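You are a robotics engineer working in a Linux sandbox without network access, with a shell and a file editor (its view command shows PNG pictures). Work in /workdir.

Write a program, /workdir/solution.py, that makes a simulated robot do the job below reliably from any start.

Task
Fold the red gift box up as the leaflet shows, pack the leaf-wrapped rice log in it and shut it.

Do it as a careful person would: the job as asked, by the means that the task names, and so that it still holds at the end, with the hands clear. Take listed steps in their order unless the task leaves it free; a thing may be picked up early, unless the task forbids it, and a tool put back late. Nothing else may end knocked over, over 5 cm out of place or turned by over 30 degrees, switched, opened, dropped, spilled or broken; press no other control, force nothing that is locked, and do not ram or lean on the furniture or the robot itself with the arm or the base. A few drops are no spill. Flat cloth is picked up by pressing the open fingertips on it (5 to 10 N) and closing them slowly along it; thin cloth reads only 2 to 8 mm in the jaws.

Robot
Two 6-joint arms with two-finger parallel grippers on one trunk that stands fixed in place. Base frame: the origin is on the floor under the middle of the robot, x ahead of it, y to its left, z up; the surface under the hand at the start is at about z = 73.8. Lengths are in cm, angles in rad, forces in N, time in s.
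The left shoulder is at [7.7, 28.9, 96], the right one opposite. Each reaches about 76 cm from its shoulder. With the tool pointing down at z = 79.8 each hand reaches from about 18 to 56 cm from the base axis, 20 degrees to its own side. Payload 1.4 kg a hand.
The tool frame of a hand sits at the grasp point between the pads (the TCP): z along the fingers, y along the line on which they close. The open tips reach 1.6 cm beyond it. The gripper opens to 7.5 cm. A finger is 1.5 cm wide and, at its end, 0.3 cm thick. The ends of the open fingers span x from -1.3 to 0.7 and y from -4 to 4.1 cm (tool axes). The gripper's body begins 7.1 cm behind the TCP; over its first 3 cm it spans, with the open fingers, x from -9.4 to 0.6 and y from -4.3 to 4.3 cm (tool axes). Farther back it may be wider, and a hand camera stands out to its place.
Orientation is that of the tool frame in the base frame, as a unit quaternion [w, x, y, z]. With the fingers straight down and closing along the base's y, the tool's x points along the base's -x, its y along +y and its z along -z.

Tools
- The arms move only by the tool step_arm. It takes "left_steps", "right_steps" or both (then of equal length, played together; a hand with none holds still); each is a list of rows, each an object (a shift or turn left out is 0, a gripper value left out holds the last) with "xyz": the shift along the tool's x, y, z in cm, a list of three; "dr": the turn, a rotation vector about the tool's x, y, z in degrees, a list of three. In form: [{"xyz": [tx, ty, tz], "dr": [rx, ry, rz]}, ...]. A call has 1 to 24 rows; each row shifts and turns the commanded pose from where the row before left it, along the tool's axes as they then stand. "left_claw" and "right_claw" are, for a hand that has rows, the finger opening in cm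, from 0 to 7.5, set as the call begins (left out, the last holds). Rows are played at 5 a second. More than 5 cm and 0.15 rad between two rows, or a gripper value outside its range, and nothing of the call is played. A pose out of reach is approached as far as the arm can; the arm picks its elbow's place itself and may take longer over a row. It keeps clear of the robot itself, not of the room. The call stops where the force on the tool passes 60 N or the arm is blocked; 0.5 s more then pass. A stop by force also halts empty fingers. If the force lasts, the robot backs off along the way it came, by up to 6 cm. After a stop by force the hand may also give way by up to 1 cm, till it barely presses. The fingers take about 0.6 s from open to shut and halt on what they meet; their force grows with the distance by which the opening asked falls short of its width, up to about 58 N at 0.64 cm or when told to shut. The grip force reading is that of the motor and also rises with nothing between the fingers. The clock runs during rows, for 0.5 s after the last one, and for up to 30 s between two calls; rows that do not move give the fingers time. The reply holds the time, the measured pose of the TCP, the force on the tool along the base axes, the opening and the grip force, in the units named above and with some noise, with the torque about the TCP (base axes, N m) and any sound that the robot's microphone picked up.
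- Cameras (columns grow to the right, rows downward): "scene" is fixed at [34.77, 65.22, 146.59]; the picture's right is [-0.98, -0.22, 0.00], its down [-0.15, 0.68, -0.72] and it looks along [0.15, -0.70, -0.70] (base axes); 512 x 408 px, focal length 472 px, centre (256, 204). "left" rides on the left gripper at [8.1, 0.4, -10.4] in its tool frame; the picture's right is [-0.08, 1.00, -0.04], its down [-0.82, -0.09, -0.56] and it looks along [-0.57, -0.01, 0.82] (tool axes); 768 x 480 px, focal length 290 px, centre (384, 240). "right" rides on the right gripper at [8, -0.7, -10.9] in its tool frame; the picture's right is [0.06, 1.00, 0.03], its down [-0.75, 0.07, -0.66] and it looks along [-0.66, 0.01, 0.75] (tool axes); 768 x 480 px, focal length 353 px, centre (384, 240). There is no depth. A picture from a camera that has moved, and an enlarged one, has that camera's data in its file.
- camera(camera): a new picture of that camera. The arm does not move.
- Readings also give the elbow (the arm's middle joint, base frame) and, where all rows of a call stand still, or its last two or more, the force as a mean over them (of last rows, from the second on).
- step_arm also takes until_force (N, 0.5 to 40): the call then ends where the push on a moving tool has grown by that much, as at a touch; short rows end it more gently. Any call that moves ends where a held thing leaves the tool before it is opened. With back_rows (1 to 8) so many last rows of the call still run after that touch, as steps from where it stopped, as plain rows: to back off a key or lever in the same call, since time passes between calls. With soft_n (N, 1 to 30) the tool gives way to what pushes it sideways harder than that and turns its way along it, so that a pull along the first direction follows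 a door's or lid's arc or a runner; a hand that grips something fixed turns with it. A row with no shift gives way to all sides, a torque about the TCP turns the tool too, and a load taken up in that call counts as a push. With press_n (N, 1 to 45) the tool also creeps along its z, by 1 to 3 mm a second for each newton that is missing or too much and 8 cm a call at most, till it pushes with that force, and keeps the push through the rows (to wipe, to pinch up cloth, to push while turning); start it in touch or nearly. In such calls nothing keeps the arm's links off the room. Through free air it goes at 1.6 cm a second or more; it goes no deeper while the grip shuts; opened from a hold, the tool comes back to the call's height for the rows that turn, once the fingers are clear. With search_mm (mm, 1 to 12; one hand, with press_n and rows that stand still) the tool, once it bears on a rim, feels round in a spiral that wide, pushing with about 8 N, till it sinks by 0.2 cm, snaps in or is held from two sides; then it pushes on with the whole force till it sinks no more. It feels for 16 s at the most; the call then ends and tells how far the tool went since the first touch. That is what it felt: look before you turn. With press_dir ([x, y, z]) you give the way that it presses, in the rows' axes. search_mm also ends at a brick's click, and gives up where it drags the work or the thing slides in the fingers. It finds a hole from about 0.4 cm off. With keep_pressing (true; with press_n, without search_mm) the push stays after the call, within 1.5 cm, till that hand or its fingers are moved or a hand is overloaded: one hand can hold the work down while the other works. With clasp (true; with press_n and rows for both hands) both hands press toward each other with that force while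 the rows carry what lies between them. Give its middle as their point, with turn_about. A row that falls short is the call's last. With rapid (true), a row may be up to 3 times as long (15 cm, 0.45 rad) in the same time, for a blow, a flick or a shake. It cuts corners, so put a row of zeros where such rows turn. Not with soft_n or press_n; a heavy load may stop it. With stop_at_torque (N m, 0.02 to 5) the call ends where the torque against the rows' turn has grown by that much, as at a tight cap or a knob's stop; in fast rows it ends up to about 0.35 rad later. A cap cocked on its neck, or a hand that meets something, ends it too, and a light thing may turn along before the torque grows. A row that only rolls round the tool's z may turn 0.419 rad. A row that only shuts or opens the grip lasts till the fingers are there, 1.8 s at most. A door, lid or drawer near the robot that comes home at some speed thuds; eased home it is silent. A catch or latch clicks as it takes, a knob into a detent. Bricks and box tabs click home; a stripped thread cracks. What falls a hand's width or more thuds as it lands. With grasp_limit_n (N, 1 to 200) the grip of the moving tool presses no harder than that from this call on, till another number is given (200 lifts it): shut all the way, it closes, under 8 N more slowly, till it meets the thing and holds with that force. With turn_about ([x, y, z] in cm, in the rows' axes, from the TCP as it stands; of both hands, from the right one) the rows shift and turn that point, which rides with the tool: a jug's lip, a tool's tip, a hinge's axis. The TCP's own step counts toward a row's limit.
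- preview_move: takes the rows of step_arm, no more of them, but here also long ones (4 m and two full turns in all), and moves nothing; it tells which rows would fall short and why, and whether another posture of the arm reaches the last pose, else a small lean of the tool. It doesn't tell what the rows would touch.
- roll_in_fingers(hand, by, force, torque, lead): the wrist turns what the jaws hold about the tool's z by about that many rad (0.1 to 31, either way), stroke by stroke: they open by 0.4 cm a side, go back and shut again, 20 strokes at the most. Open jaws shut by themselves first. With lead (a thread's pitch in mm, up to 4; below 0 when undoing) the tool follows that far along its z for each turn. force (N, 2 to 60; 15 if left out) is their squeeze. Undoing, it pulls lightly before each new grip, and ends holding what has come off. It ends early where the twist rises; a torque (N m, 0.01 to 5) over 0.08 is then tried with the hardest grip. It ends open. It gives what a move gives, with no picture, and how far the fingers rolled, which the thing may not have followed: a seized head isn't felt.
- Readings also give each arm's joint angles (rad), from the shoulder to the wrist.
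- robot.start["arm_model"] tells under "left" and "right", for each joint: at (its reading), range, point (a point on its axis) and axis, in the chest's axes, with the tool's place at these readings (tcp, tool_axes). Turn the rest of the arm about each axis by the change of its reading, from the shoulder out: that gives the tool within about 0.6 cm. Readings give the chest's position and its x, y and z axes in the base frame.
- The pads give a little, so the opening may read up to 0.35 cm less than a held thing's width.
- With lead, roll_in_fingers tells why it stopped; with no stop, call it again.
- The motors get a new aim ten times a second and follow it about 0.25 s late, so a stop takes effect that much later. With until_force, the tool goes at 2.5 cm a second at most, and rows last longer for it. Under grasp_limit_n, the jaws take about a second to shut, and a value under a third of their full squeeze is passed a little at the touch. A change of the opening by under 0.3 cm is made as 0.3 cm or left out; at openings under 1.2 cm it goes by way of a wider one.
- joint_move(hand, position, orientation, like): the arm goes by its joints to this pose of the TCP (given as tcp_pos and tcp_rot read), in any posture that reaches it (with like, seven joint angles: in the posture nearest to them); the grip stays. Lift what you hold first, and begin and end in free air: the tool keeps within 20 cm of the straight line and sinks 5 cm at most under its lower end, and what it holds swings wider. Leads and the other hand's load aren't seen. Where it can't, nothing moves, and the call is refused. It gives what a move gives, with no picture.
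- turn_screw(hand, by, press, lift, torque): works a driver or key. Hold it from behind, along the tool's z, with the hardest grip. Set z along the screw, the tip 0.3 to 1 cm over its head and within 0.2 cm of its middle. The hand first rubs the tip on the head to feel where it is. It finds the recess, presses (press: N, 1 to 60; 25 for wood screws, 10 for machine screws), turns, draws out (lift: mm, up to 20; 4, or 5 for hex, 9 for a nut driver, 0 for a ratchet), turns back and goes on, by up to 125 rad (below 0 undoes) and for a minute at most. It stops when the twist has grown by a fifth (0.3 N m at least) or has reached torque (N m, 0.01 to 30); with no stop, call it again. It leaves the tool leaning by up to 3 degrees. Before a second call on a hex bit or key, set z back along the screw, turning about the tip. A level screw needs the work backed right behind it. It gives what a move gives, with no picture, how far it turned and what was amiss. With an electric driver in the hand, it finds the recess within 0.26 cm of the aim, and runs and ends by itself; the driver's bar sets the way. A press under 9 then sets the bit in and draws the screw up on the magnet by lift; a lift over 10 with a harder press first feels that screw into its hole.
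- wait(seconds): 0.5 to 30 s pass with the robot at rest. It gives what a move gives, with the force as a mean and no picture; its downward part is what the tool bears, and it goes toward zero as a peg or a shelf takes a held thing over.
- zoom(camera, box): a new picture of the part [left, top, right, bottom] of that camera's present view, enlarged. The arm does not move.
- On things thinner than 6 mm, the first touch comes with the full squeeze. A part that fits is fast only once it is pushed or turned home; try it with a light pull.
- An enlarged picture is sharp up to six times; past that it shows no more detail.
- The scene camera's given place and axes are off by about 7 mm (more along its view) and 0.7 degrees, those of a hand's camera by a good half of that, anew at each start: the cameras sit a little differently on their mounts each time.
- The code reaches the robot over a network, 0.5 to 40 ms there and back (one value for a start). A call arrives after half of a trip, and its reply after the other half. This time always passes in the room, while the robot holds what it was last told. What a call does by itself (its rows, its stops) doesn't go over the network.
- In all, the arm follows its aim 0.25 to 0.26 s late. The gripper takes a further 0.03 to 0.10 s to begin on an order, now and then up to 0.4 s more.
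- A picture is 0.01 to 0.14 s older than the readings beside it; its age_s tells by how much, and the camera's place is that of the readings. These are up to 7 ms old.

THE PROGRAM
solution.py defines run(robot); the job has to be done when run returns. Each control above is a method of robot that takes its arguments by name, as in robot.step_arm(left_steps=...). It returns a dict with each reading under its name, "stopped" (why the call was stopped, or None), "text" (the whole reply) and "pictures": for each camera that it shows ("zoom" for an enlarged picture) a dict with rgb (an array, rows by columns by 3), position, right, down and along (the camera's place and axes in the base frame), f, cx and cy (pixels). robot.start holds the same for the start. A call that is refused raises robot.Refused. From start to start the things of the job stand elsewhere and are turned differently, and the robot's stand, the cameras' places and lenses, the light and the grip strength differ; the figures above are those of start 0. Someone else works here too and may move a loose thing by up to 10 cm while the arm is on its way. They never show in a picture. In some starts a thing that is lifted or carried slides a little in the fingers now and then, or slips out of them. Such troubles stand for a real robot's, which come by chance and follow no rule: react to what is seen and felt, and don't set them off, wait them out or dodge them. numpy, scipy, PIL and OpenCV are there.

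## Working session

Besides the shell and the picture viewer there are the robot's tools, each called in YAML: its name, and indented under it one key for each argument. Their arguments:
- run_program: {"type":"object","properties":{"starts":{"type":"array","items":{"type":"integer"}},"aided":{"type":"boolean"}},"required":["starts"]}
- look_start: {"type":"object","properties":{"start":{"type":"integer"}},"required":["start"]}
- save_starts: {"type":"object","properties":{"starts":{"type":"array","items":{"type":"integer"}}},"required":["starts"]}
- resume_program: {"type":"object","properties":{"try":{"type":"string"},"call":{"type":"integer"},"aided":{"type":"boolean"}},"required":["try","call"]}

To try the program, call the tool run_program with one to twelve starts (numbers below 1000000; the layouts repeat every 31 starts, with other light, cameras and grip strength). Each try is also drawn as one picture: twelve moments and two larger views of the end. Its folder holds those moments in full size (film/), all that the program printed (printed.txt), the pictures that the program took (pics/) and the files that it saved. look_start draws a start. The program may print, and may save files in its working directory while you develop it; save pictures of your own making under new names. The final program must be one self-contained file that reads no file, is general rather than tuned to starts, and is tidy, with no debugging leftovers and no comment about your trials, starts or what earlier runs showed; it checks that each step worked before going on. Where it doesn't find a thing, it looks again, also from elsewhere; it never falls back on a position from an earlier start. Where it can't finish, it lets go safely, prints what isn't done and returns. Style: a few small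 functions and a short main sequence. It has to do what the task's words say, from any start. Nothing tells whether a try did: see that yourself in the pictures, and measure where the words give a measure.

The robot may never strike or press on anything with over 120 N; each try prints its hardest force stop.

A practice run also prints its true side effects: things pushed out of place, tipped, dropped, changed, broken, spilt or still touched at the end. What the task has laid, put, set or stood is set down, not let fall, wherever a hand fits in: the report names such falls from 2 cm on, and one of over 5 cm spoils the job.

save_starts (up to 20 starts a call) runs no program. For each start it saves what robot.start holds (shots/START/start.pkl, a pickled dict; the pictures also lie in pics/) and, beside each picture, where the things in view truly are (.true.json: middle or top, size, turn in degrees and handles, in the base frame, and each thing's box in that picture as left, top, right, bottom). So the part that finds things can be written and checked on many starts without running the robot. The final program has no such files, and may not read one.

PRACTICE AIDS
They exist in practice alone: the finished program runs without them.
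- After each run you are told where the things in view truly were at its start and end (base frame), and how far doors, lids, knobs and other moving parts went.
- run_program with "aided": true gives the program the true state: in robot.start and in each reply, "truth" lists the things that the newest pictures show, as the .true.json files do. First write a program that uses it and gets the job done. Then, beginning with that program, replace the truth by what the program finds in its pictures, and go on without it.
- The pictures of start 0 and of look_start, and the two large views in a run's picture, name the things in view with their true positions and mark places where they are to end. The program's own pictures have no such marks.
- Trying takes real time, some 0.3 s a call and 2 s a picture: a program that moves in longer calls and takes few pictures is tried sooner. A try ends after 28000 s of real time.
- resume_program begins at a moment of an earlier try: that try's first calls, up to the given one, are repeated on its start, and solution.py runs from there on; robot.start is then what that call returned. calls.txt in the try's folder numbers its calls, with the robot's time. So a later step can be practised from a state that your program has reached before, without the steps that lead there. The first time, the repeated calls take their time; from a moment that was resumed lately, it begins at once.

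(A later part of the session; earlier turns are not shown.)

```bash
cd /workdir && cat dev/h_steps.py && cat dev/e_moves.py
```

```text
# ---------------------------------------------------------------- the steps

def expect(rig, bends=(), place=None):
    """Note what a move should have done to the box, so that the hands keep clear of it."""
    before = rig.box.edges()
    rig.box = Box(rig.box.place if place is None else place, {**rig.box.angles, **dict(bends)})
    rig.things["box"] = np.pad(np.r_[before, rig.box.edges()], ((0, 0), (0, 1)), constant_values=0.5)
    return rig.box


def survey(rig, bends=(), place=None):
    """Look how the box stands now, given what a move should have done to it."""
    box = expect(rig, bends, place)
    stand_by(rig)
    for _ in range(3):
        around = np.r_[box.edges(), Box(box.place).edges(), [box.at(5, 0, 21)]]
        before, box = box, find_box(box, [rig.look(rig.left), rig.look(rig.right), rig.overview(around)], bends)
        if apart(box.place, before.place) < 5:
            break
    rig.box = box
    rig.things["box"] = np.pad(box.edges(), ((0, 0), (0, 1)))
    return box


def until(rig, done, tries, failure):
    """Yields the box as last seen for as long as it isn't done."""
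    for _ in range(tries):
        if done(rig.box):
            return
        yield rig.box
    if not done(rig.box):
        raise Trouble(failure)


def set_up(rig):
    box = Box(calibrate(rig))
    rig.edge, rig.centre, rig.log_spot = find_room([rig.overview()] + [s[0] for arm in rig.arms for s in arm.sightings], box, spot_log(rig))
    say(rig,'cal %s %s %s'%(pl(box),rig.centre,rig.log_spot)); print([a.errors for a in rig.arms])
    put_log_aside(rig)
    rig.things["log"] = np.c_[laid(rig.log_spot, [(u, 0, 2) for u in (-4, 0, 4)]), [3] * 3]
    rig.box = box
    for arm in rig.arms: arm.sightings=[]


def lay_ready(rig):
    """Slide the blank between the hands with its lid to the left, and calibrate them there."""
    goal = vec(rig.centre[0], 6, np.radians(94))
    bring_blank(rig, Box(spot_blank(rig)[0]), goal)
    rig.box, rig.goal = Box(calibrate(rig)), goal; print([a.errors for a in rig.arms])
    for arm in rig.arms: arm.sightings=[]
    survey(rig)


def put_in_place(rig):
    def placed(box):
        return apart(box.place, rig.goal) < (3 if box.angles["front"] > 60 else 7.5)

    for box in until(rig, placed, 4, "the box could not be slid into place"):
        survey(rig, place=(turn_box if box.angles["front"] > 60 else bring_blank)(rig, box, rig.goal))


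def raise_front(rig):
    for box in until(rig, lambda box: box.angles["front"] > 70, 12, "the front wall does not stay up"):
        pry(rig, rig.left, box, "front", -2.8, 90, 143, hold=4)
        survey(rig, {"front": min(box.angles["front"] + 20, 86)})
    lay_wall_over(rig, rig.box, 166)
    survey(rig, {"front": 88, "left front ear": -6, "right front ear": -6})


def hold_base(rig):
    if not rig.holder:
        put_in_place(rig)
        hold_down(rig, rig.right, rig.box.at(1.5, 1), rig.box.hand(90, 25, 0, 3))
        rig.holder = rig.right
    return rig.box


def raise_back(rig):
    for box in until(rig, lambda box: box.angles["back"] + box.angles["lid"] > 24, 12, "the lid could not be lifted"):
        if box.angles["tuck"] > 10:
            lift_lid(rig, hold_base(rig))
            survey(rig, {"back": 36, "lid": 3, "tuck": 18})
        else:
            release(rig)
            pry(rig, rig.left, box, "tuck", 2, 90, 60, most=42)
            survey(rig, {"tuck": box.angles["tuck"] + 12})
    for _ in until(rig, lambda box: box.angles["back"] > 74, 3, "the back wall does not stay up"):
        bend_back_wall(rig, hold_base(rig), 148, 4)
        survey(rig, {"back": 82, "lid": -20, "tuck": 12})


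def face_front(rig):
    rig.goal = vec(np.clip(np.polyval(rig.edge, 3) + 8.5, 42, 45), 3, 0)
    put_in_place(rig)


def lift_sides(rig):
    for arm in rig.arms:
        inner = arm.name + " inner"
        for box in until(rig, lambda box: box.slope(inner) > 8.5, 10, "a side could not be lifted"):
            pry(rig, arm, box, inner, 1.5 * arm.side, 180, 50, most=35)
            survey(rig, {inner: 12})


def release(rig):
    """Take the holding hand off the box."""
    arm, rig.holder = rig.holder, None
    if arm:
        rig.grip(arm, 4, grasp_limit_n=200)
        lift_off(rig, arm)
        stand_by(rig, arm)


def fold_ears(rig):
    for (arm, holder), (bend, hold) in itertools.product((rig.arms[::-1], rig.arms), ((162, 3), (172, 5), (178, 8))):
        box = rig.box
        loose = [wall for wall in ("back", "front") if box.angles[f"{arm.name} {wall} ear"] < 86]
        if loose:
            hold_down(rig, holder, box.at(-1.2, -4.6 * arm.side), box.hand(180, 14, 90 * arm.side, 25))
            for wall in loose:
                fold_ear(rig, arm, box, wall, bend, hold)
            lift_off(rig, holder)
            survey(rig, {f"{arm.name} {wall} ear": 92 for wall in loose})
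    if min(rig.box.angles[name] for name in NAMES if name.endswith("ear")) < 78:
        raise Trouble("an ear does not stay in")


def locked(box, arm):
    return box.angles[arm.name + " outer"] > 84 and box.slope(arm.name + " inner") > 167


def roll_side(rig, arm, steady):
    parts = outer, _, inner = [f"{arm.name} {part}" for part in ("outer", "top", "inner")]
    for _ in until(rig, lambda box: locked(box, arm), 5, "a side does not lock"):
        steady(rig)
        if rig.box.angles[outer] + min(rig.box.slope(inner), 80) / 4 < 38:
            scoop_side(rig, arm, rig.box)
            survey(rig, dict(zip(parts, (45, 5, 20))))
        else:
            turn_side_in(rig, arm, rig.box)
            release(rig)
            lock_side(rig, arm, rig.box)
            survey(rig, dict.fromkeys(parts, 90))
    press_rim(rig, arm, rig.box)
    stand_by(rig)


def hold_back_wall(rig):
    for box in until(rig, lambda box: rig.holder and box.angles["back"] > 85, 4, "the back wall could not be held upright"):
        if rig.holder:
            release(rig)
            box = survey(rig, {"back": 78})
        hold_ear(rig, rig.right, box, "back")
        survey(rig, {"back": 89, "right back ear": 90})


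def hold_left_side(rig):
    if not rig.holder:
        hold_side(rig, rig.left, rig.box)
        survey(rig)


def roll_left(rig):
    hold_ear(rig, rig.right, rig.box, "front")
    release(rig)
    survey(rig, {"front": 87})
    roll_side(rig, rig.left, hold_back_wall)


def roll_right(rig):
    roll_side(rig, rig.right, hold_left_side)


def pack(rig):
    for box in until(rig, lambda box: np.linalg.norm(spot_log(rig)[:2] - box.place[:2]) < 4, 4, "the log is not in the box"):
        pack_log(rig, box)
        survey(rig)
    rig.things.pop("log", None)


def fold_flaps(rig):
    for box in until(rig, lambda box: box.angles["tuck"] > 48, 3, "the tuck flap does not stay bent"):
        hold_wing(rig, rig.right, box)
        expect(rig, {"lid": 0})
        fold_tuck(rig, box, 115)
        draw_back(rig, rig.right, 5, 9)
        survey(rig, {"lid": -5, "tuck": 60})
    for arm in rig.arms:
        wing = arm.name + " wing"
        for box in until(rig, lambda box: box.angles[wing] > 86, 3, "a wing does not stay bent"):
            fold_wing(rig, arm, box, 1.05)
            survey(rig, {wing: 95})


def shut(rig):
    for box in until(rig, lambda box: box.angles["lid"] > 85, 1, "the lid does not stay shut"):
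        fly(rig, rig.right, behind_box(box, 4), 0)
        rig.move(rig.right, [behind_box(box, 0)], 1.0)
        rig.holder = rig.right
        shut_lid(rig, survey(rig), 123)
        rig.holder = None
        rig.move(rig.right, [behind_box(box, 4)], 1.5)
        survey(rig, {"lid": 90, "tuck": 92})


def hands_off(rig):
    """Let go of everything and draw both hands clear."""
    rig.holder = None
    for arm in sorted(rig.arms, key=lambda arm: -arm.tip()[0][2]):
        with contextlib.suppress(Trouble):
            if arm.tip()[0][2] < 22:
                draw_back(rig, arm, min(arm.opening + 2.5, 7.5), 7)
        with contextlib.suppress(Trouble):
            stand_by(rig, arm)


def carry_out(rig, step):
    """Do a step, starting it afresh when it goes wrong. Returns whether it is done."""
    for attempt in range(3):
        try:
            if rig.goal is not None:
                if attempt:
                    survey(rig, rig.box.angles)
                put_in_place(rig)
            step(rig)
            return True
        except (Trouble, rig.robot.Refused) as trouble:
            print(f"Trouble in {step.__name__}: {trouble}"); where(trouble)
            hands_off(rig)
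    return False


STEPS = set_up, lay_ready, raise_front, raise_back, face_front, lift_sides, fold_ears, roll_left, roll_right, pack, fold_flaps, shut

# ------------------------------------------------------------ moving things

BALANCE, DRAG_RADIUS = 5.4, 13.5


def posture(arm, p, R, margin=0.06, gives=(0,)):
    """Motor angles for a fingertip pose, tried from several rolls of the wrist, or None."""
    for give, roll in itertools.product(gives, (0, 1.4, -1.4)):
        q = arm.reach(p, R, vec(0.5 * arm.side, 0.6, 1.7, 0.6, 1.57, roll), margin, give)
        if q is not None:
            return q
    return None


def clearance(rig, arm, postures):
    """For each posture, the least gap to the other arm, the things, the table and the robot's stand."""
    other = rig.arms[arm is rig.left]
    fixed = np.concatenate([other.bulk(other.q)] + list(rig.things.values()))
    gaps = []
    for balls in map(arm.bulk, postures):
        x, y, z, r = balls.T
        room = np.min([z, np.maximum(x - 17, z - 12), np.maximum(y + 29, z - 7)], axis=0)
        gaps.append((np.minimum(room, (cdist(balls[:, :3], fixed[:, :3]) - fixed[:, 3]).min(1)) - r).min())
    return np.array(gaps)


def home(arm):
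    return vec(28, 25 * arm.side, 26), attitude(124 * arm.side, 36, -56 * arm.side)


def travel(rig, arm, goal, claw=None, rest=0):
    """Swing an arm to a posture by the shortest of a few ways that keeps clear of everything."""
    stops = [np.clip(q - [turn, lift, 0, -lift, 0, 0], *(arm.limits + [0.05, -0.05]).T)
             for q in (arm.aim, goal) for turn, lift in ((0, 0.25), (0, 0.55), (-0.35 * arm.side, 0.2))]
    stops.insert(3, posture(arm, *home(arm)))
    ways = [np.array([arm.aim, *via, goal]) for count in range(4) for via in itertools.combinations(stops, count)]
    enough, best = min(1.5, *clearance(rig, arm, ways[0])) - 0.3, (-np.inf, None)
    for way in sorted(ways, key=lambda way: np.linalg.norm(np.diff(way, axis=0), axis=1).sum()):
        gap = clearance(rig, arm, np.linspace(way[:-1], way[1:], 12).reshape(-1, 6)).min()
        best = max(best, (gap, way), key=lambda found: found[0])
        if gap > enough:
            break
    track = [q for start, end in zip(best[1], best[1][1:]) for q in arm.swing(start, end)]
    if not rig.play({arm: track + [goal] * rest}, {arm: claw}):
        raise Trouble(f"the {arm.name} arm was stopped on its way")


def fly(rig, arm, pose, claw=None, rest=0):
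    goal = posture(arm, *pose, 0.0, (0, 0.2))
    if goal is None:
        raise Trouble(f"the {arm.name} hand cannot reach {np.round(pose[0], 1)}")
    travel(rig, arm, goal, claw, rest)


def stand_by(rig, *arms):
    """Hands up and aside, their cameras on the work."""
    for arm in arms or rig.arms:
        if arm is not rig.holder and abs(arm.q - posture(arm, *home(arm))).max() > 0.08:
            fly(rig, arm, home(arm), 7.5, rest=1)
            if abs(arm.q-arm.aim).max()>0.02: print('   DESYNC?',arm.name,arm.q-arm.aim)
            rig.anchor(arm, arm.aim)


def lowest(p, R, opening):
    """Height of the hand's lowest corner."""
    corners = [(x, side * y, -back) for side in (1, -1) for x, y, back in (
        (0.6, opening / 2 + 0.2, 0), (-0.5, opening / 2 + 0.2, 0), (-10, 5, 7), (10.5, 2.5, 9.5), (-8, 3, 20))]
    return (p + np.array(corners) @ R.T)[:, 2].min()


def log_grip(log, pitch, tilt, flip, shift):
    axis = np.degrees(log[2])
    R = rot(heading(axis) * np.radians(tilt)) @ attitude(axis + flip, pitch, axis)
    p = laid(log, (shift, 0, LOG_RADIUS)) + 1.3 * R[:, 2]
    return p - R[:, 2] * max(0.5 - lowest(p, R, 6.0), 0) / -R[2, 2], R


def plan_carry(arm, log, goals, tilts, shift=0.0):
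    """The most upright grip that reaches both the log and one of the goals."""
    ways = itertools.product((0, 10, 20, 30, 40, 45), (1, -1), range(-30, 31, 10), (0, 180))
    for pitch, sign, tilt, flip in sorted(ways, key=lambda way: way[0] + 1.6 * abs(way[2])):
        grips = []
        for options in ([(log, tilt)], [(goal + [0, 0, turn], end) for goal in goals for turn in (0, np.pi)
                                        for end in tilts if abs(end - tilt) <= 20]):
            for place, roll in options:
                p, R = log_grip(place, sign * pitch, roll, flip, -sign * shift)
                if p[2] < 2.3 and all(posture(arm, p + lift * UP, R) is not None for lift in (0, 8)):
                    grips.append((p, R))
                    break
            else:
                break
        if len(grips) == 2:
            return grips
    return None


def spot_log(rig):
    """The log's place, from wherever it shows best."""
    for attempt in range(2):
        views = [rig.overview()] + [rig.look(arm) for arm in rig.arms if attempt]
        place, shown = max(filter(None, map(find_log, views)), key=lambda found: found[1], default=(None, 0))
        if shown > (0.4 if attempt else 0.8):
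            return place
        stand_by(rig)
    raise Trouble("the log is not in sight")


def pick_log(rig, plans):
    """Take hold of the log softly, by the first of its plans that works. Returns the arm and its pose at the goal."""
    log = spot_log(rig)
    for _ in range(6):
        arm, grips = next((plan for plan in plans(log) if plan[1]), (None, None))
        if not grips:
            raise Trouble("the log is out of reach")
        p, R = grips[0]
        stand_by(rig, rig.arms[arm is rig.left])
        fly(rig, arm, (p + 8 * UP, R), 7.5, rest=2)
        seen = find_log(rig.look(arm), log, 18)
        before, log = log, seen[0] if seen and seen[1] > 0.7 else spot_log(rig)
        if np.linalg.norm(log[:2] - before[:2]) < 1.0 and abs(np.sin(log[2] - before[2])) < 0.12:
            p = p + np.r_[log[:2] - before[:2], 0]
            fly(rig, arm, (p + 8 * UP, R))
            rig.move(arm, [(p, R)], 1.5, rest=1)
            rig.grip(arm, 0, grasp_limit_n=4.5)
            if 3.5 < arm.opening < 5.4:
                return arm, grips[1]
            let_go(rig, arm, 7.5)
            log = spot_log(rig)
    raise Trouble("the log could not be gripped")


def let_go(rig, arm, opening):
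    rig.grip(arm, opening, grasp_limit_n=200)
    rig.move(arm, [(arm.tip(arm.aim)[0] + 8 * UP, None)], 1.5)
    stand_by(rig, arm)


def put_log_aside(rig):
    """Move the log to its waiting place; from far off, draw it nearer first."""
    def plans(log):
        goals, tilts = [rig.log_spot + [0, 0, turn] for turn in (0, 0.25, -0.25)], (0, 10, -10, 20, -20)
        yield rig.right, plan_carry(rig.right, log, goals, tilts)
        for shift in (2, 4):
            yield rig.right, plan_carry(rig.right, log, [log - [8, 4, 0]], tilts, shift)
            yield rig.left, plan_carry(rig.left, log, [vec(50, -3, log[2])], tilts, shift)

    for _ in range(5):
        if np.linalg.norm(spot_log(rig)[:2] - rig.log_spot[:2]) < 2.5:
            return
        arm, (p, R) = pick_log(rig, plans)
        rig.move(arm, [(arm.tip(arm.aim)[0] + 1.8 * UP, None), (p + 1.8 * UP, R), (p, R)], 1.2, rest=1)
        let_go(rig, arm, 6.5)
    raise Trouble("the log could not be put aside")


def shove_points():
    """Points on straight and open stretches of the blank's edge, and the way in at each (complex, from its balance)."""
    polygon = np.float32(mirrored(OUTLINE))

    def depth(z):
        return cv2.pointPolygonTest(polygon, (z.real, z.imag), True)

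    points, outward = (samples[::3] @ [1, 1j, 0] for samples in outline_samples())
    good = [depth(p + 1.6 * n) < -1.5 and min(depth(p + 1.1j * n), depth(p - 1.1j * n)) > -0.1 for p, n in zip(points, outward)]
    return points[good, None] - BALANCE, -outward[good, None]


def plan_shove(rig, place, goal, haste):
    """The arm and its fingertips' way for the push that, with one more to follow, brings the blank nearest to a goal."""
    contact, inward = shove_points()
    spin = (contact.conj() * inward).imag / DRAG_RADIUS ** 2 + 1e-9
    turns = np.exp(1j * spin * np.r_[0:4:0.5, 4:20] / (1 + (spin * DRAG_RADIUS) ** 2))
    shifts = inward * (turns - 1) / (1j * spin)
    shoulders, log = np.array([complex(*arm.points[0, :2]) for arm in rig.arms]), rig.things["log"] @ [1, 1j, 0, 0]
    (middle, facing), (aim, aim_facing) = ((complex(*laid(p, (BALANCE, 0, 0))[:2]), np.exp(1j * p[2])) for p in (place, goal))

    def pushes(middle, facing):
        middle, facing = middle + facing * shifts, facing * turns
        finger = middle + facing * contact
        nearer = abs(finger[..., :1] - shoulders).argmin(-1)[..., None]
        out = finger - shoulders[nearer]
        away = np.maximum((facing * inward / out * abs(out)).real, 0)
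        safe = (abs(out) + 14 * away ** 1.5 < 56.5) & (finger.real > np.maximum(np.polyval(rig.edge, finger.imag) + 3.5, 28))
        miss = np.hypot(abs(middle - aim), 16 * np.angle(facing / aim_facing))
        return middle, facing, finger, nearer, np.where(np.logical_and.accumulate(safe & (abs(finger - log[1]) > 12), -1), miss, np.inf)

    middles, facings, fingers, nearer, miss = pushes(middle, facing)
    rim = middles[..., None] + facings[..., None] * contact.ravel()
    room = np.min([abs(rim[..., None] - log).min(-1) - 4, rim.imag + 26, rig.centre[0] + 24 - rim.real], 0).min(-1)
    room = np.minimum(room, middles.real - np.polyval(rig.edge, middles.imag) - 6.5)
    cramped = np.maximum.accumulate(np.maximum(min(room[0, 0], 0) - room, 0), -1)
    then = pushes(middles[..., None, None], facings[..., None, None])[-1].min((-2, -1))
    i, j = np.unravel_index(((1 - haste) * then + haste * miss + 4 * cramped).argmin(), miss.shape)
    rig.pred=middles[i,j]-BALANCE*facings[i,j],np.degrees(np.angle(facings[i,j])),contact[i,0]+BALANCE,inward[i,0]
    way = np.r_[fingers[i, 0] - 1.3 * facing * inward[i], fingers[i, :j + 1]] - 0.35 * inward[i] * np.r_[facing, facings[i, :j + 1]]
    return rig.arms[nearer[i, 0]], np.c_[way.real, way.imag, np.zeros(len(way))]


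def shove(rig, arm, way):
    """Draw the shut fingertips over the table along a way, trailing so that they don't dig in."""
    def axes(out, along):
        lean = np.clip(3 * (np.linalg.norm(out) - 46), 0, 30) * unit(out) - np.clip(10 + 15 * unit(out) @ along, 0, 22) * along
        return attitude(bearing(out) + turned, np.linalg.norm(lean), bearing(lean))

    out, along = (way - arm.points[0]) * [1, 1, 0], unit(np.gradient(way, axis=0))
    turned = 92 * np.sign(np.cross(out[0], along[0])[2])
    turns = list(map(axes, out, along))
    stand_by(rig, rig.arms[arm is rig.left])
    fly(rig, arm, (way[0] + 4 * UP, turns[0]), claw=0)
    rig.move(arm, [(way[0], turns[0])] + [arm.pressing(p, R, 2 * d - 5 * UP) for p, R, d in zip(way, turns, along * (way != way[0]))], 1.2)
    lag = np.clip((way[-1] - arm.tip()[0]) @ along[-1], 0, 3)
    rig.move(arm, [arm.pressing(way[-1], turns[-1], (2 + 0.8 * lag) * along[-1] - 5 * UP)], 1.0)
    print('   lag %.1f %.1f'%(lag,(way[-1]-arm.tip()[0])@along[-1]),arm.force.round(),end=' ')
    rig.move(arm, [(arm.tip()[0] - 0.5 * along[-1] + lift * UP, None) for lift in (0, 4)], 1.5)


def apart(place, other):
    """How far two places differ, a turn counting as its way at 20 cm."""
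    return np.linalg.norm(np.r_[place[:2] - other[:2], 40 * np.sin((place[2] - other[2]) / 2)])


def bring_blank(rig, box, goal):
    for stroke in range(24):
        if apart(box.place, goal) < np.interp(stroke, [6, 16], [2.5, 6.5]):
            return box.place
        shove(rig, *plan_shove(rig, box.place, goal, 0.7 if stroke % 3 == 2 else 0.25))
        stand_by(rig)
        views = [rig.look(rig.left), rig.look(rig.right), rig.overview()]
        box = fit_box(Box(search_blank(*views)[0]), views, [], (12, 6, 3)); say(rig,'shoved '+pl(box)+' pred %.0f,%.0f %.0f'%(rig.pred[0].real,rig.pred[0].imag,rig.pred[1]))
    raise Trouble("the flat box could not be slid into reach")
```

```bash
cd /workdir && cat dev/f_fold.py && cat dev/g_lid.py
```

```text
# ------------------------------------------------------------------ folding

def hold_down(rig, arm, p, R, opening=0):
    fly(rig, arm, (p + 9 * UP, R), opening)
    rig.move(arm, [(p + UP, R), (p, R), arm.pressing(p, R, -11 * UP)], 1.5)


def by_finger(point, R, opening, way):
    """The hand's pose that puts at `point` the fingertip which lies toward `way`."""
    return point - R[:, 1] * np.sign(R[:, 1] @ way) * opening / 2, R


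def pry(rig, arm, box, name, along, camera, bend, hold=0, most=58):
    """Bend a flap up from a panel that lies flat: one fingertip presses behind the crease,
    the other squeezes the flap, and the hand tips over."""
    _, crease, way, corners = PANELS[name]
    outward, angle = np.degrees(np.arctan2(way[1], way[0])), box.slope(name)
    crease, due = (laid(place, crease + along * np.cross(UP, way)) for place in (box.place, rig.goal))
    out, across = heading(box.heading + outward), heading(box.heading + outward + 90)
    span = ((corners - PANELS[name][1]) @ way).max() * np.cos(np.radians(angle))
    opening, press = 7.5 if angle > 60 else min(span + 1.8, 7.5), 22 if angle < 4 else 10

    def axes(lean):
        return box.hand(camera, lean, outward, 6)

    def tipped(lean, press, share=0.0, slide=0.0):
        at = pivot + slide * across
        return arm.pressing(*by_finger(at, axes(lean), arm.opening, -out), -press * UP, at + share * arm.opening * out)

    def tell(): print('|%.2f %.2f t%.1f'%(arm.opening,((arm.tip()[0]-crease)@out-arm.opening/2*abs(arm.tip()[1][:,1]@out)),np.degrees(np.arcsin(arm.tip()[1][:,2]@out))),'F%.0f g%.0f'%(arm.force[2],rig.reply[arm.name+'_grip_force']),end=' ')
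    p = crease + (0 if angle > 60 else span + 0.5 - opening / 2) * out + CARD * UP
    fly(rig, arm, (p + 7.5 * UP, axes(4)), opening)
    landing = arm.pressing(p, axes(-1.5), -press * UP, p - opening / 4 * out) if angle < 4 else arm.pressing(p, axes(-1.5), -5 * UP)
    rig.move(arm, [(p + 0.5 * UP, axes(-1.5)), landing], 1.0)
    rig.grip(arm, 0, grasp_limit_n=7 if angle < 4 else 4)
    pivot = (arm.tip()[0] - out * arm.opening / 2) * [1, 1, 0] + CARD * UP
    print('   pry',name,round(angle),round(bend),end=' '); tell()
    if arm.opening < 1:
        rig.grip(arm, 0, grasp_limit_n=15)
        way = [tipped(lean, 1.5) for lean in np.linspace(-5, min(bend - 90, 61), 10)]
        back = way[::-1]
    else:
        top = np.clip(bend - angle - 6, 15, most)
        way = [tipped(-1.5, press, share) for share in np.linspace(0.25, 0, 14) if angle < 4]
        way += [tipped(lean, np.interp(lean, [10, 40], [press, 10])) for lean in np.r_[-1.5:6:0.35 if angle < 4 else 2, 8:top:3.5, top]]
        astray = np.clip((due - crease) @ across, -2.5, 2.5)
        back = [tipped(top, 8, 0, astray)] + [tipped(lean, 3, 0, astray) for lean in np.r_[top:top / 2:-6]]
    rig.move(arm, way, rest=5 * hold); tell()
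    rig.move(arm, back); tell()
    rig.grip(arm, min(arm.opening + 2, 7.5), grasp_limit_n=200)
    rig.move(arm, [(arm.tip()[0] + 7.5 * UP, None)]); print()


def lay_wall_over(rig, box, bend):
    """Hold the base with the left hand and press the front wall down toward it with the right."""
    arm, R = rig.right, box.hand(90, 48, 0, 14)

    def on_wall(angle, off=0.25):
        u, z, _ = 4.0 * heading(angle) + off * heading(angle - 90)
        return box.at(-5.09 - u, 1.5, z + CARD / 2), R

    hold_down(rig, rig.left, box.at(2.8, 2.5), box.hand(90, 22, 180, 10))
    fly(rig, arm, on_wall(box.angles["front"], 2), 0)
    way = [on_wall(angle) for angle in np.linspace(box.angles["front"], bend, 8)]
    rig.move(arm, way + [arm.pressing(*way[-1], -3 * UP)], 1.0, rest=20); own(rig,arm,'over %d'%bend,rig.left)
    rig.move(arm, way[::-1] + [on_wall(85, 3)], 1.5)
    lift_off(rig, rig.left)


def lift_off(rig, arm, far=8.0):
    p, R = arm.tip()
    rig.move(arm, [(p, R), (p + far * UP, R)], 1.5)


def on_lid(box, wall, slope, far, radius=5.71):
    """The left hand's pose `far` up a lid of some slope, when the back wall stands at an angle."""
    u, z, _ = radius * heading(wall) + far * heading(slope)
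    return box.at(5.09 + u, 2.5, z + CARD / 2), box.hand(90, 90 - slope, 180, 26 if radius < 6 else 14)


def lift_lid(rig, box):
    """Pinch the tuck flap and draw it up, taut, so that the lid stays off the table."""
    arm, edge = rig.left, 15.67 + 5.22 * np.cos(np.radians(box.angles["tuck"]))
    before, under = (by_finger(*on_lid(box, 0.3, 33, 0, radius), 6, -UP) for radius in (edge + 4, edge - 1.7))
    fly(rig, arm, (before[0] + 5 * UP, before[1]), 6)
    rig.move(arm, [before, under], 1.2, rest=1)
    rig.move(arm, [on_lid(box, 0, 33, 3.5, 15.67)], 0.5, claw=0, grasp_limit_n=20)
    way = [on_lid(box, angle, 33 + 0.7 * angle, 3.5, 15.67 + angle / 130) for angle in range(10, 81, 10)]
    rig.move(arm, way, 1.5, rest=15); own(rig,arm,'up',rig.right)
    rig.move(arm, way[:2:-1], 1.5)
    draw_back(rig, arm, 4.5, 5)


def bend_back_wall(rig, box, bend, hold):
    """Clamp the lid, press the back wall on its crease with it and swing it in past upright."""
    arm, along, push = rig.left, heading(box.heading), 3.0
    wall, slope = box.angles["back"], box.angles["back"] + box.angles["lid"]
    fly(rig, arm, on_lid(box, wall, slope + box.angles["tuck"] / 3.5, 18), 7.5)
    rig.move(arm, [on_lid(box, wall, slope + box.angles["tuck"] / 3.5, 13)], 1.5)
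    rig.move(arm, [on_lid(box, wall, slope, 12), on_lid(box, wall, slope, 8.2)], 1.2, claw=4.5, rest=1)
    rig.grip(arm, 0, grasp_limit_n=25)
    p, R = on_lid(box, wall, slope, 0)
    down = (p - on_lid(box, wall, slope, 1)[0]) @ R
    far = (p - arm.tip()[0]) @ R @ down
    for angle in [*range(int(wall) + 15, 90, 15), 96, 106, 112, 113, 124, 136, bend, bend]:
        radial, tangent = (along * u + UP * z for u, z, _ in (heading(angle), heading(angle + 90)))
        p, R = on_lid(box, angle, np.interp(angle, [wall, 96, 113, 150], [slope, 72, 77, 114]), far)
        press = np.interp(angle, [80, 100, 113, 130, 148], [0, 5, 10, 7, 3])
        rig.move(arm, [arm.pressing(p, R, push * tangent - press * radial, p + far * R @ down)], 1.0)
        if angle == 113:
            shot(rig,box,'leaving',rig.right,(8,0))
            rig.move(rig.right, [(box.at(0.5, 2.5, 2), None), (box.at(-1, 2.5, 7), None)], 1.5)
            rig.holder = None
            stand_by(rig, rig.right)
        hinge = arm.tip()[0] + far * arm.tip()[1] @ down - box.at(5.09, 0, CARD / 2)
        if angle > 120:
            slid = hinge @ along + np.sqrt(max(5.65 ** 2 - hinge[2] ** 2, 1))
            box, hinge = box.changed(slid * along), hinge - slid * along
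        push = np.clip(push - 1.2 * hinge @ tangent, 0, 7)
        if angle>95: shot(rig,box,'%d push %.1f far %.2f a %.0f %s'%(angle,push,far,np.degrees(np.arctan2(hinge[2],hinge@along)),box.place),None,(8,0))
    rig.grip(arm, None, 5 * hold + 1)
    rig.move(arm, [on_lid(box, *pose, far + 0.3) for pose in np.linspace((bend, 110), (88, 86), 7)], 1.2)
    rig.grip(arm, 4.5, grasp_limit_n=200)
    rig.move(arm, [on_lid(box, 88, 86, 11), on_lid(box, 88, 88, 16.5)])


def turn_box(rig, box, goal):
    """Take the box by its front wall, with the grip that gets farthest, and slide it toward a place. Returns the place reached."""
    places = np.linspace(box.place, goal, 15)

    def reachable(arm, camera):
        way = [(at.at(-5.2, 4 * arm.side, 3), at.hand(camera * arm.side, slant=12)) for at in map(Box, places)]
        q = posture(arm, way[0][0] + 6 * UP, way[0][1], 0.0, (0, 0.2))
        for count, pose in enumerate(way):
            q = None if q is None else arm.reach(*pose, q)
            if q is None:
                return arm, way[:count]
        return arm, way

    arm, way = max((reachable(arm, camera) for camera in (90, -90) for arm in rig.arms), key=lambda found: len(found[1]))
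    if len(way) < 2:
        raise Trouble("the box is out of reach")
    fly(rig, arm, (way[0][0] + 6 * UP, way[0][1]), 4)
    rig.move(arm, way[:1], 1.5, rest=1)
    rig.grip(arm, 0, grasp_limit_n=25)
    rig.move(arm, way, 1.0, rest=2)
    rig.grip(arm, 3, grasp_limit_n=200)
    lift_off(rig, arm, 6)
    return places[len(way) - 1]


def fold_ear(rig, arm, box, wall, bend, hold):
    """Sweep an ear in with the shut fingertips, low down, while the other hand holds the box."""
    side, end = arm.side, -1 if wall == "front" else 1

    def pose(angle, aside=0.0):
        out, inward, _ = 3.3 * heading(angle) + 0.5 * heading(angle - 90)
        u, z, _ = 1.4 * heading(box.angles[wall]) + max(inward, 0) * heading(box.angles[wall] + 90)
        yaw, lean = (np.interp(angle, [30, 120, 160], part) for part in (
            ([25, 8, 2], [55, 55, 48]) if wall == "front" else ([0, 28, 50], [55, 53, 48])))
        return (box.at(end * (5.09 + u - min(inward, 0)), side * (8.85 + out + aside), z + 0.7 * aside),
                box.hand(180 + side * yaw, lean, side * (yaw - 90)))

    first = box.angles[f"{arm.name} {wall} ear"] - 25
    fly(rig, arm, pose(first, 5), 0)
    way = [pose(angle) for angle in np.linspace(first, bend, 10)]
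    rig.move(arm, way + [arm.pressing(*way[-1], 1.2 * end * heading(box.heading))], 1.0, rest=5 * hold); own(rig,arm,'ear %s'%(way[-1][0]-arm.tip()[0]))
    rig.move(arm, [pose(115), pose(90), pose(80, 7)], 1.5)


def hold_ear(rig, arm, box, wall):
    """Pinch an ear and tip it down onto the base, which stands its wall upright."""
    end, upright = (-1, 0) if wall == "front" else (1, max(24, 100 - box.angles[wall]))
    last = min(93, 134 - upright)

    def pose(angle):
        u, z, _ = 2.6 * heading(angle) + 2.8 * heading(angle + 90)
        return box.at(end * (5.09 + u), 8.9 * arm.side, z), box.hand(180, slant=upright + end * (angle - 90))

    p, R = pose(box.angles[wall])
    fly(rig, arm, (p + 6 * UP, R), 5)
    rig.move(arm, [(p, R)], 1.5, rest=1)
    rig.grip(arm, 0, grasp_limit_n=15)
    rig.holder = arm
    rig.move(arm, [pose(last), arm.pressing(*pose(last), -4 * UP)], 0.7); own(rig,arm,'pressed')
    (p, R), axis, crease = arm.tip(), heading(box.heading + 90 * end), box.at(5.09 * end, 8.9 * arm.side, CARD / 2)
    for turn in np.radians(np.arange(0, 12, 1.5)):
        back = rot(axis * turn)
        rig.move(arm, [arm.pressing(crease + back @ (p - crease), back @ R, -4 * UP, crease)])
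        if rotvec(arm.tip()[1] @ R.T) @ axis > np.radians(3):
            break
    own(rig,arm,'eased')


def at_side(arm, box, v, z, lean=57, opening=0):
    """The hand's pose that puts its inner fingertip at a point of the plane in which its side of the box rolls up."""
    R = box.hand(180, lean, -90 * arm.side, 32 if opening else np.interp(z, [1, 7], [14, 32]))
    return by_finger(box.at(1.3, arm.side * v, z), R, opening, heading(box.heading - 90 * arm.side))


def scoop_side(rig, arm, box):
    """Get under a side's lifted edge and swing it up toward the ears."""
    edge = 15.27 + 5.53 * np.cos(np.radians(box.slope(arm.name + " inner")))
    fly(rig, arm, at_side(arm, box, edge + 1.2, 5), 0)
    way = [(edge + 1.2, 0.1), (edge - 1.8, 0), (edge - 2, 2.5), (18, 5), (16.3, 7.2), (14.4, 8.5), (12.4, 9.3), (10, 9.4), (7.8, 9.3)]
    rig.move(arm, [at_side(arm, box, *step) for step in way], 1.0, rest=10); own(rig,arm,'up',rig.holder)
    rig.move(arm, [at_side(arm, box, 17, 10)], 1.5)


def turn_side_in(rig, arm, box):
    """Back the outer wall with one fingertip, swing the inner wall down over the ears with the other, and squeeze."""
    high = 8.4 if box.slope(arm.name + " inner") > 60 else 9.6
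    fly(rig, arm, at_side(arm, box, 21, 7.5, 55, 5.6), 5.6)
    for step in [(19, 6.5, 55, 5.6), (15.5, 6.8, 55, 5.6), (12.5, high - 1, 55, 5.6), (8.4, high, 55, 5.6), (6.2, high - 0.4, 52, 5.6),
                 (4.8, high / 2 + 3.2, 39, 5.6), (4.2, 5.8, 14, 5.2), (4.6, 4.2, 4, 4.7), (5.5, 2.5, 2, 3.8), (6.4, 1.6, 0, 2.9), (7.5, 2, 0, 1.8)]:
        p, R = at_side(arm, box, *step)
        rig.move(arm, [(p, R)], 1.0, claw=step[3], grasp_limit_n=200); own(rig,arm,'%.1f %.1f'%(step[0],arm.tip()[0][2]-p[2]),rig.holder)
        if arm.tip()[0][2] > p[2] + 1.7:
            raise Trouble("an inner wall does not fold over")
    rig.move(arm, [at_side(arm, box, 8.55, 2.2, 0, 0.6)], 0.4, claw=0, grasp_limit_n=37, rest=5); own(rig,arm,'shut %.2f'%arm.opening,rig.holder)
    if arm.opening < 0.4:
        raise Trouble("an inner wall is not between the jaws")


def lock_side(rig, arm, box):
    """Rock the squeezing jaws inward: the inner fingertip drags the inner wall down until its tab enters the base."""
    def rocked(lean, press, lever):
        p, R = at_side(arm, box, 8.55, 2, -lean, 0.6 + 3.9 * np.sin(np.radians(lean)))
        return arm.pressing(p, R, -press * UP, box.at(1.3, (8.8 - lever) * arm.side, 2))

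    for lean, press, lever in ((0, 12, 0), (4, 18, 6), (8, 24, 6.3), (12, 28, 5.7), (16, 30, 5.3), (20, 32, 5)):
        rig.move(arm, [rocked(lean, press, lever)], 0.7, rest=3); click="click" in rig.reply["text"]; own(rig,arm,'lean %d is %.0f gap %.2f g%.0f z%.1f'%(lean,np.degrees(np.arcsin(arm.tip()[1][2,1])),arm.opening,rig.reply[arm.name+'_grip_force'],arm.tip()[0][2]),rig.arms[arm is rig.left])
        if click:
            break
    rig.move(arm, [rocked(lean, 6, 3)], 2.0, claw=0, grasp_limit_n=4); own(rig,arm,'eased %.2f'%arm.opening,rig.arms[arm is rig.left])
    rig.move(arm, [arm.tip()], claw=arm.opening + 1, grasp_limit_n=200, rest=1)
    rig.move(arm, [at_side(arm, box, 4.8, 2.8, 3, 7.5)], 0.4, claw=7.5)
    lift_off(rig, arm)


def press_rim(rig, arm, box):
    """Press a side wall's top home; the fingertips stand staggered, so that one is sure to be on it."""
    p, R = box.at(-1.5, 8.65 * arm.side, 5.9), box.hand(75 * arm.side, slant=-5)
    fly(rig, arm, (p + 4 * UP, R), 2.6)
    way = [arm.pressing(p, R, -press * UP) for press in (0, 8, 16, 24)]
    rig.move(arm, way, 1.0, rest=10); own(rig,arm,'rim %s'%(arm.tip()[0]-p),rig.arms[arm is rig.left])
    rig.move(arm, way[::-1] + [(p + 4 * UP, R)], 2.0)


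def hold_side(rig, arm, box):
    """Pinch a finished side wall and press the box on the table with it."""
    p, R = box.at(-1.2, 8.83 * arm.side, 2.5), box.hand(180, slant=36)
    fly(rig, arm, (p + 6 * UP, R), 4)
    rig.move(arm, [(p, R)], 1.5, rest=1)
    rig.grip(arm, 0, grasp_limit_n=15)
    rig.holder = arm
    rig.move(arm, [arm.pressing(p, R, -4 * UP)])


def pack_log(rig, box):
    """Carry the log low to the box's side, over the wall and down onto the base."""
    arm, (p, R) = pick_log(rig, lambda log: [(rig.right, plan_carry(rig.right, log, [np.r_[box.at(0.6, 0)[:2], box.place[2] + np.pi / 2]], (0,)))])
    beside = p + 18 * heading(box.heading + 90 * arm.side)
    way = [(arm.tip(arm.aim)[0] + 1.8 * UP, None), (beside + 1.8 * UP, R), (beside + 7.6 * UP, R), (p + 7.6 * UP, R)]
    rig.move(arm, way, 1.5, rest=1); shot(rig,box,'over %.2f'%arm.opening,arm)
    if arm.opening > 3:
        rig.move(arm, [(p + CARD * UP, R)], 1.2, rest=1); shot(rig,box,'down %.2f'%arm.opening,arm)
    let_go(rig, arm, arm.opening + 1.0)

# ------------------------------------------------------------------ the lid

def at_wing(arm, box, v, ahead, opening):
    """The hand's pose beside the upright lid, with its front fingertip `ahead` of the lid's plane."""
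    return by_finger(box.at(5.1 - ahead, arm.side * v, 10.7), box.hand(90 * arm.side, slant=64), opening, -heading(box.heading))


def work_wing(rig, arm, box, steps):
    for step in steps:
        rig.move(arm, [at_wing(arm, box, *step)], 1.0, claw=step[2], grasp_limit_n=200)


def hold_wing(rig, arm, box):
    """Gather the lid upright by a flat wing and pinch that."""
    ahead = 3.75 + 6 * np.tan(np.radians(box.angles["lid"]))
    fly(rig, arm, at_wing(arm, box, 16, ahead, 7.5), 7.5)
    work_wing(rig, arm, box, [(7.5, ahead, 7.5), (7.5, 2, 4), (7.5, 0, 0)])


def hold_tuck(rig, arm, box):
    """Pinch the tuck flap and stand the lid upright with it."""
    def pose(lid, far):
        u, z, _ = 9.96 * heading(90 + lid) + far * heading(90 + lid + box.angles["tuck"])
        return box.at(5.1 + u, 2 * arm.side, 5.8 + z), box.hand(90 * arm.side, lid + box.angles["tuck"])

    fly(rig, arm, pose(box.angles["lid"], 8), 4)
    rig.move(arm, [pose(box.angles["lid"], 1.5)], 1.5)
    rig.grip(arm, 0, grasp_limit_n=30)
    rig.move(arm, [pose(0, 1.5)])


def draw_back(rig, arm, opening, far):
    rig.grip(arm, opening, grasp_limit_n=200)
    p, R = arm.tip()
    rig.move(arm, [(p - far * R[:, 2], R)], 1.5)


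def fold_wing(rig, arm, box, gap):
    """Sweep a wing round from behind with the jaws open and squeeze it toward the lid."""
    holder = rig.arms[arm is rig.left]
    hold_tuck(rig, holder, box)
    fly(rig, arm, at_wing(arm, box, 16, -1.5, 5.2), 5.2)
    for step in [(12, -1.5, 5.2), (11.6, 1.5, 5.2), (10.4, 3, 5.2), (8.3, 3.6, 5.2), (5.9, 3.1, 4.4), (5.9, 1.8, 2.3), (5.9, gap - 0.1, gap)]:
        work_wing(rig, arm, box, [step])
    rig.grip(arm, None, 20); own(rig,arm,'wing %.2f'%arm.opening,holder)
    work_wing(rig, arm, box, [(6, 2.8, 4), (16, 2.8, 4)])
    draw_back(rig, holder, 4, 6.5)


def on_tuck(box, v, lid, tuck, lean, far, off=0.0):
    """The left hand's pose with its shut fingertips on the outside of the tuck flap, for given bends of lid and flap."""
    u, z, _ = 9.96 * heading(90 + lid) + far * heading(90 + lid + tuck) + (0.2 + off) * heading(lid + tuck)
    return box.at(5.15 + u, v, 5.8 + z), box.hand(90, lean, 0, 25)


def fold_tuck(rig, box, bend):
    arm, first = rig.left, box.angles["tuck"]
    way = [on_tuck(box, 2.5, 0, tuck, np.interp(tuck, [75, 120], [3, 35]), 4.5) for tuck in np.linspace(first, bend, 9)]
    fly(rig, arm, on_tuck(box, 2.5, 0, first, 5, 4.5, 2.5), 0)
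    rig.move(arm, way, 1.0); own(rig,arm,'tuck',rig.right)
    rig.grip(arm, None, 10)
    rig.move(arm, way[:3:-1] + [(way[4][0] + 5 * UP, None)], 1.5)


def behind_box(box, gap):
    """The right hand's pose with the edge of its shut fingers along the back wall."""
    return box.at(5.75 + gap, -3.3 - 2 * gap, 3.2 + gap / 2), box.hand(180, 64, 90)


def shut_lid(rig, box, bend):
    """Straddle the tuck flap's crease: one fingertip keeps the flap bent in while the other lowers the lid."""
    arm, back = rig.left, heading(box.heading)

    def lid_point(lid, far):
        u, z, _ = far * heading(90 + lid) + 0.1 * heading(lid)
        return box.at(5.1 + u, -3, 5.8 + z)

    def straddle(lid, tuck, off=0.0):
        p, R = on_tuck(box, -3, lid, tuck, max(lid + tuck / 2 - 90, 3, 14 - 0.4 * lid), 3.3, off)
        normal = np.cross(heading(box.heading + 90), lid_point(lid, 1) - lid_point(lid, 0))
        opening = np.clip(abs((lid_point(lid, 0) - p) @ normal / (R[:, 1] @ normal)), 2.7, 4.5)
        return by_finger(p, R, opening, -back), opening

    first, lead = (box.angles["lid"], box.angles["tuck"]), np.zeros(3)
    steps = [straddle(*step) for step in (*np.linspace(first, (np.clip(first[0] + 6, 32, 50), bend - 10), 5), (54, bend), (68, bend))]
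    steps += [(by_finger(lid_point(lid, 6.7), box.hand(90, lean, 0, 25), opening, back), opening)
              for lid, lean, opening in ((71, 25, 3.8), (75, 10, 4.4), (82, -5, 4.9), (90, -12, 4.9))]
    fly(rig, arm, *straddle(*first, 3))
    for (p, R), opening in steps:
        rig.move(arm, [(p + lead, R)], 0.8, claw=opening); own(rig,arm,'%s %.1f'%(p-arm.tip()[0],opening))
        lead = np.clip(lead + 0.6 * (p - arm.tip()[0]), -1.2, 1.2)
    rig.move(arm, [arm.pressing(p, R, -4 * UP)], 0.8, rest=40); shot(rig,box,'pressed',arm,(0,0))
    lift_off(rig, arm)
```

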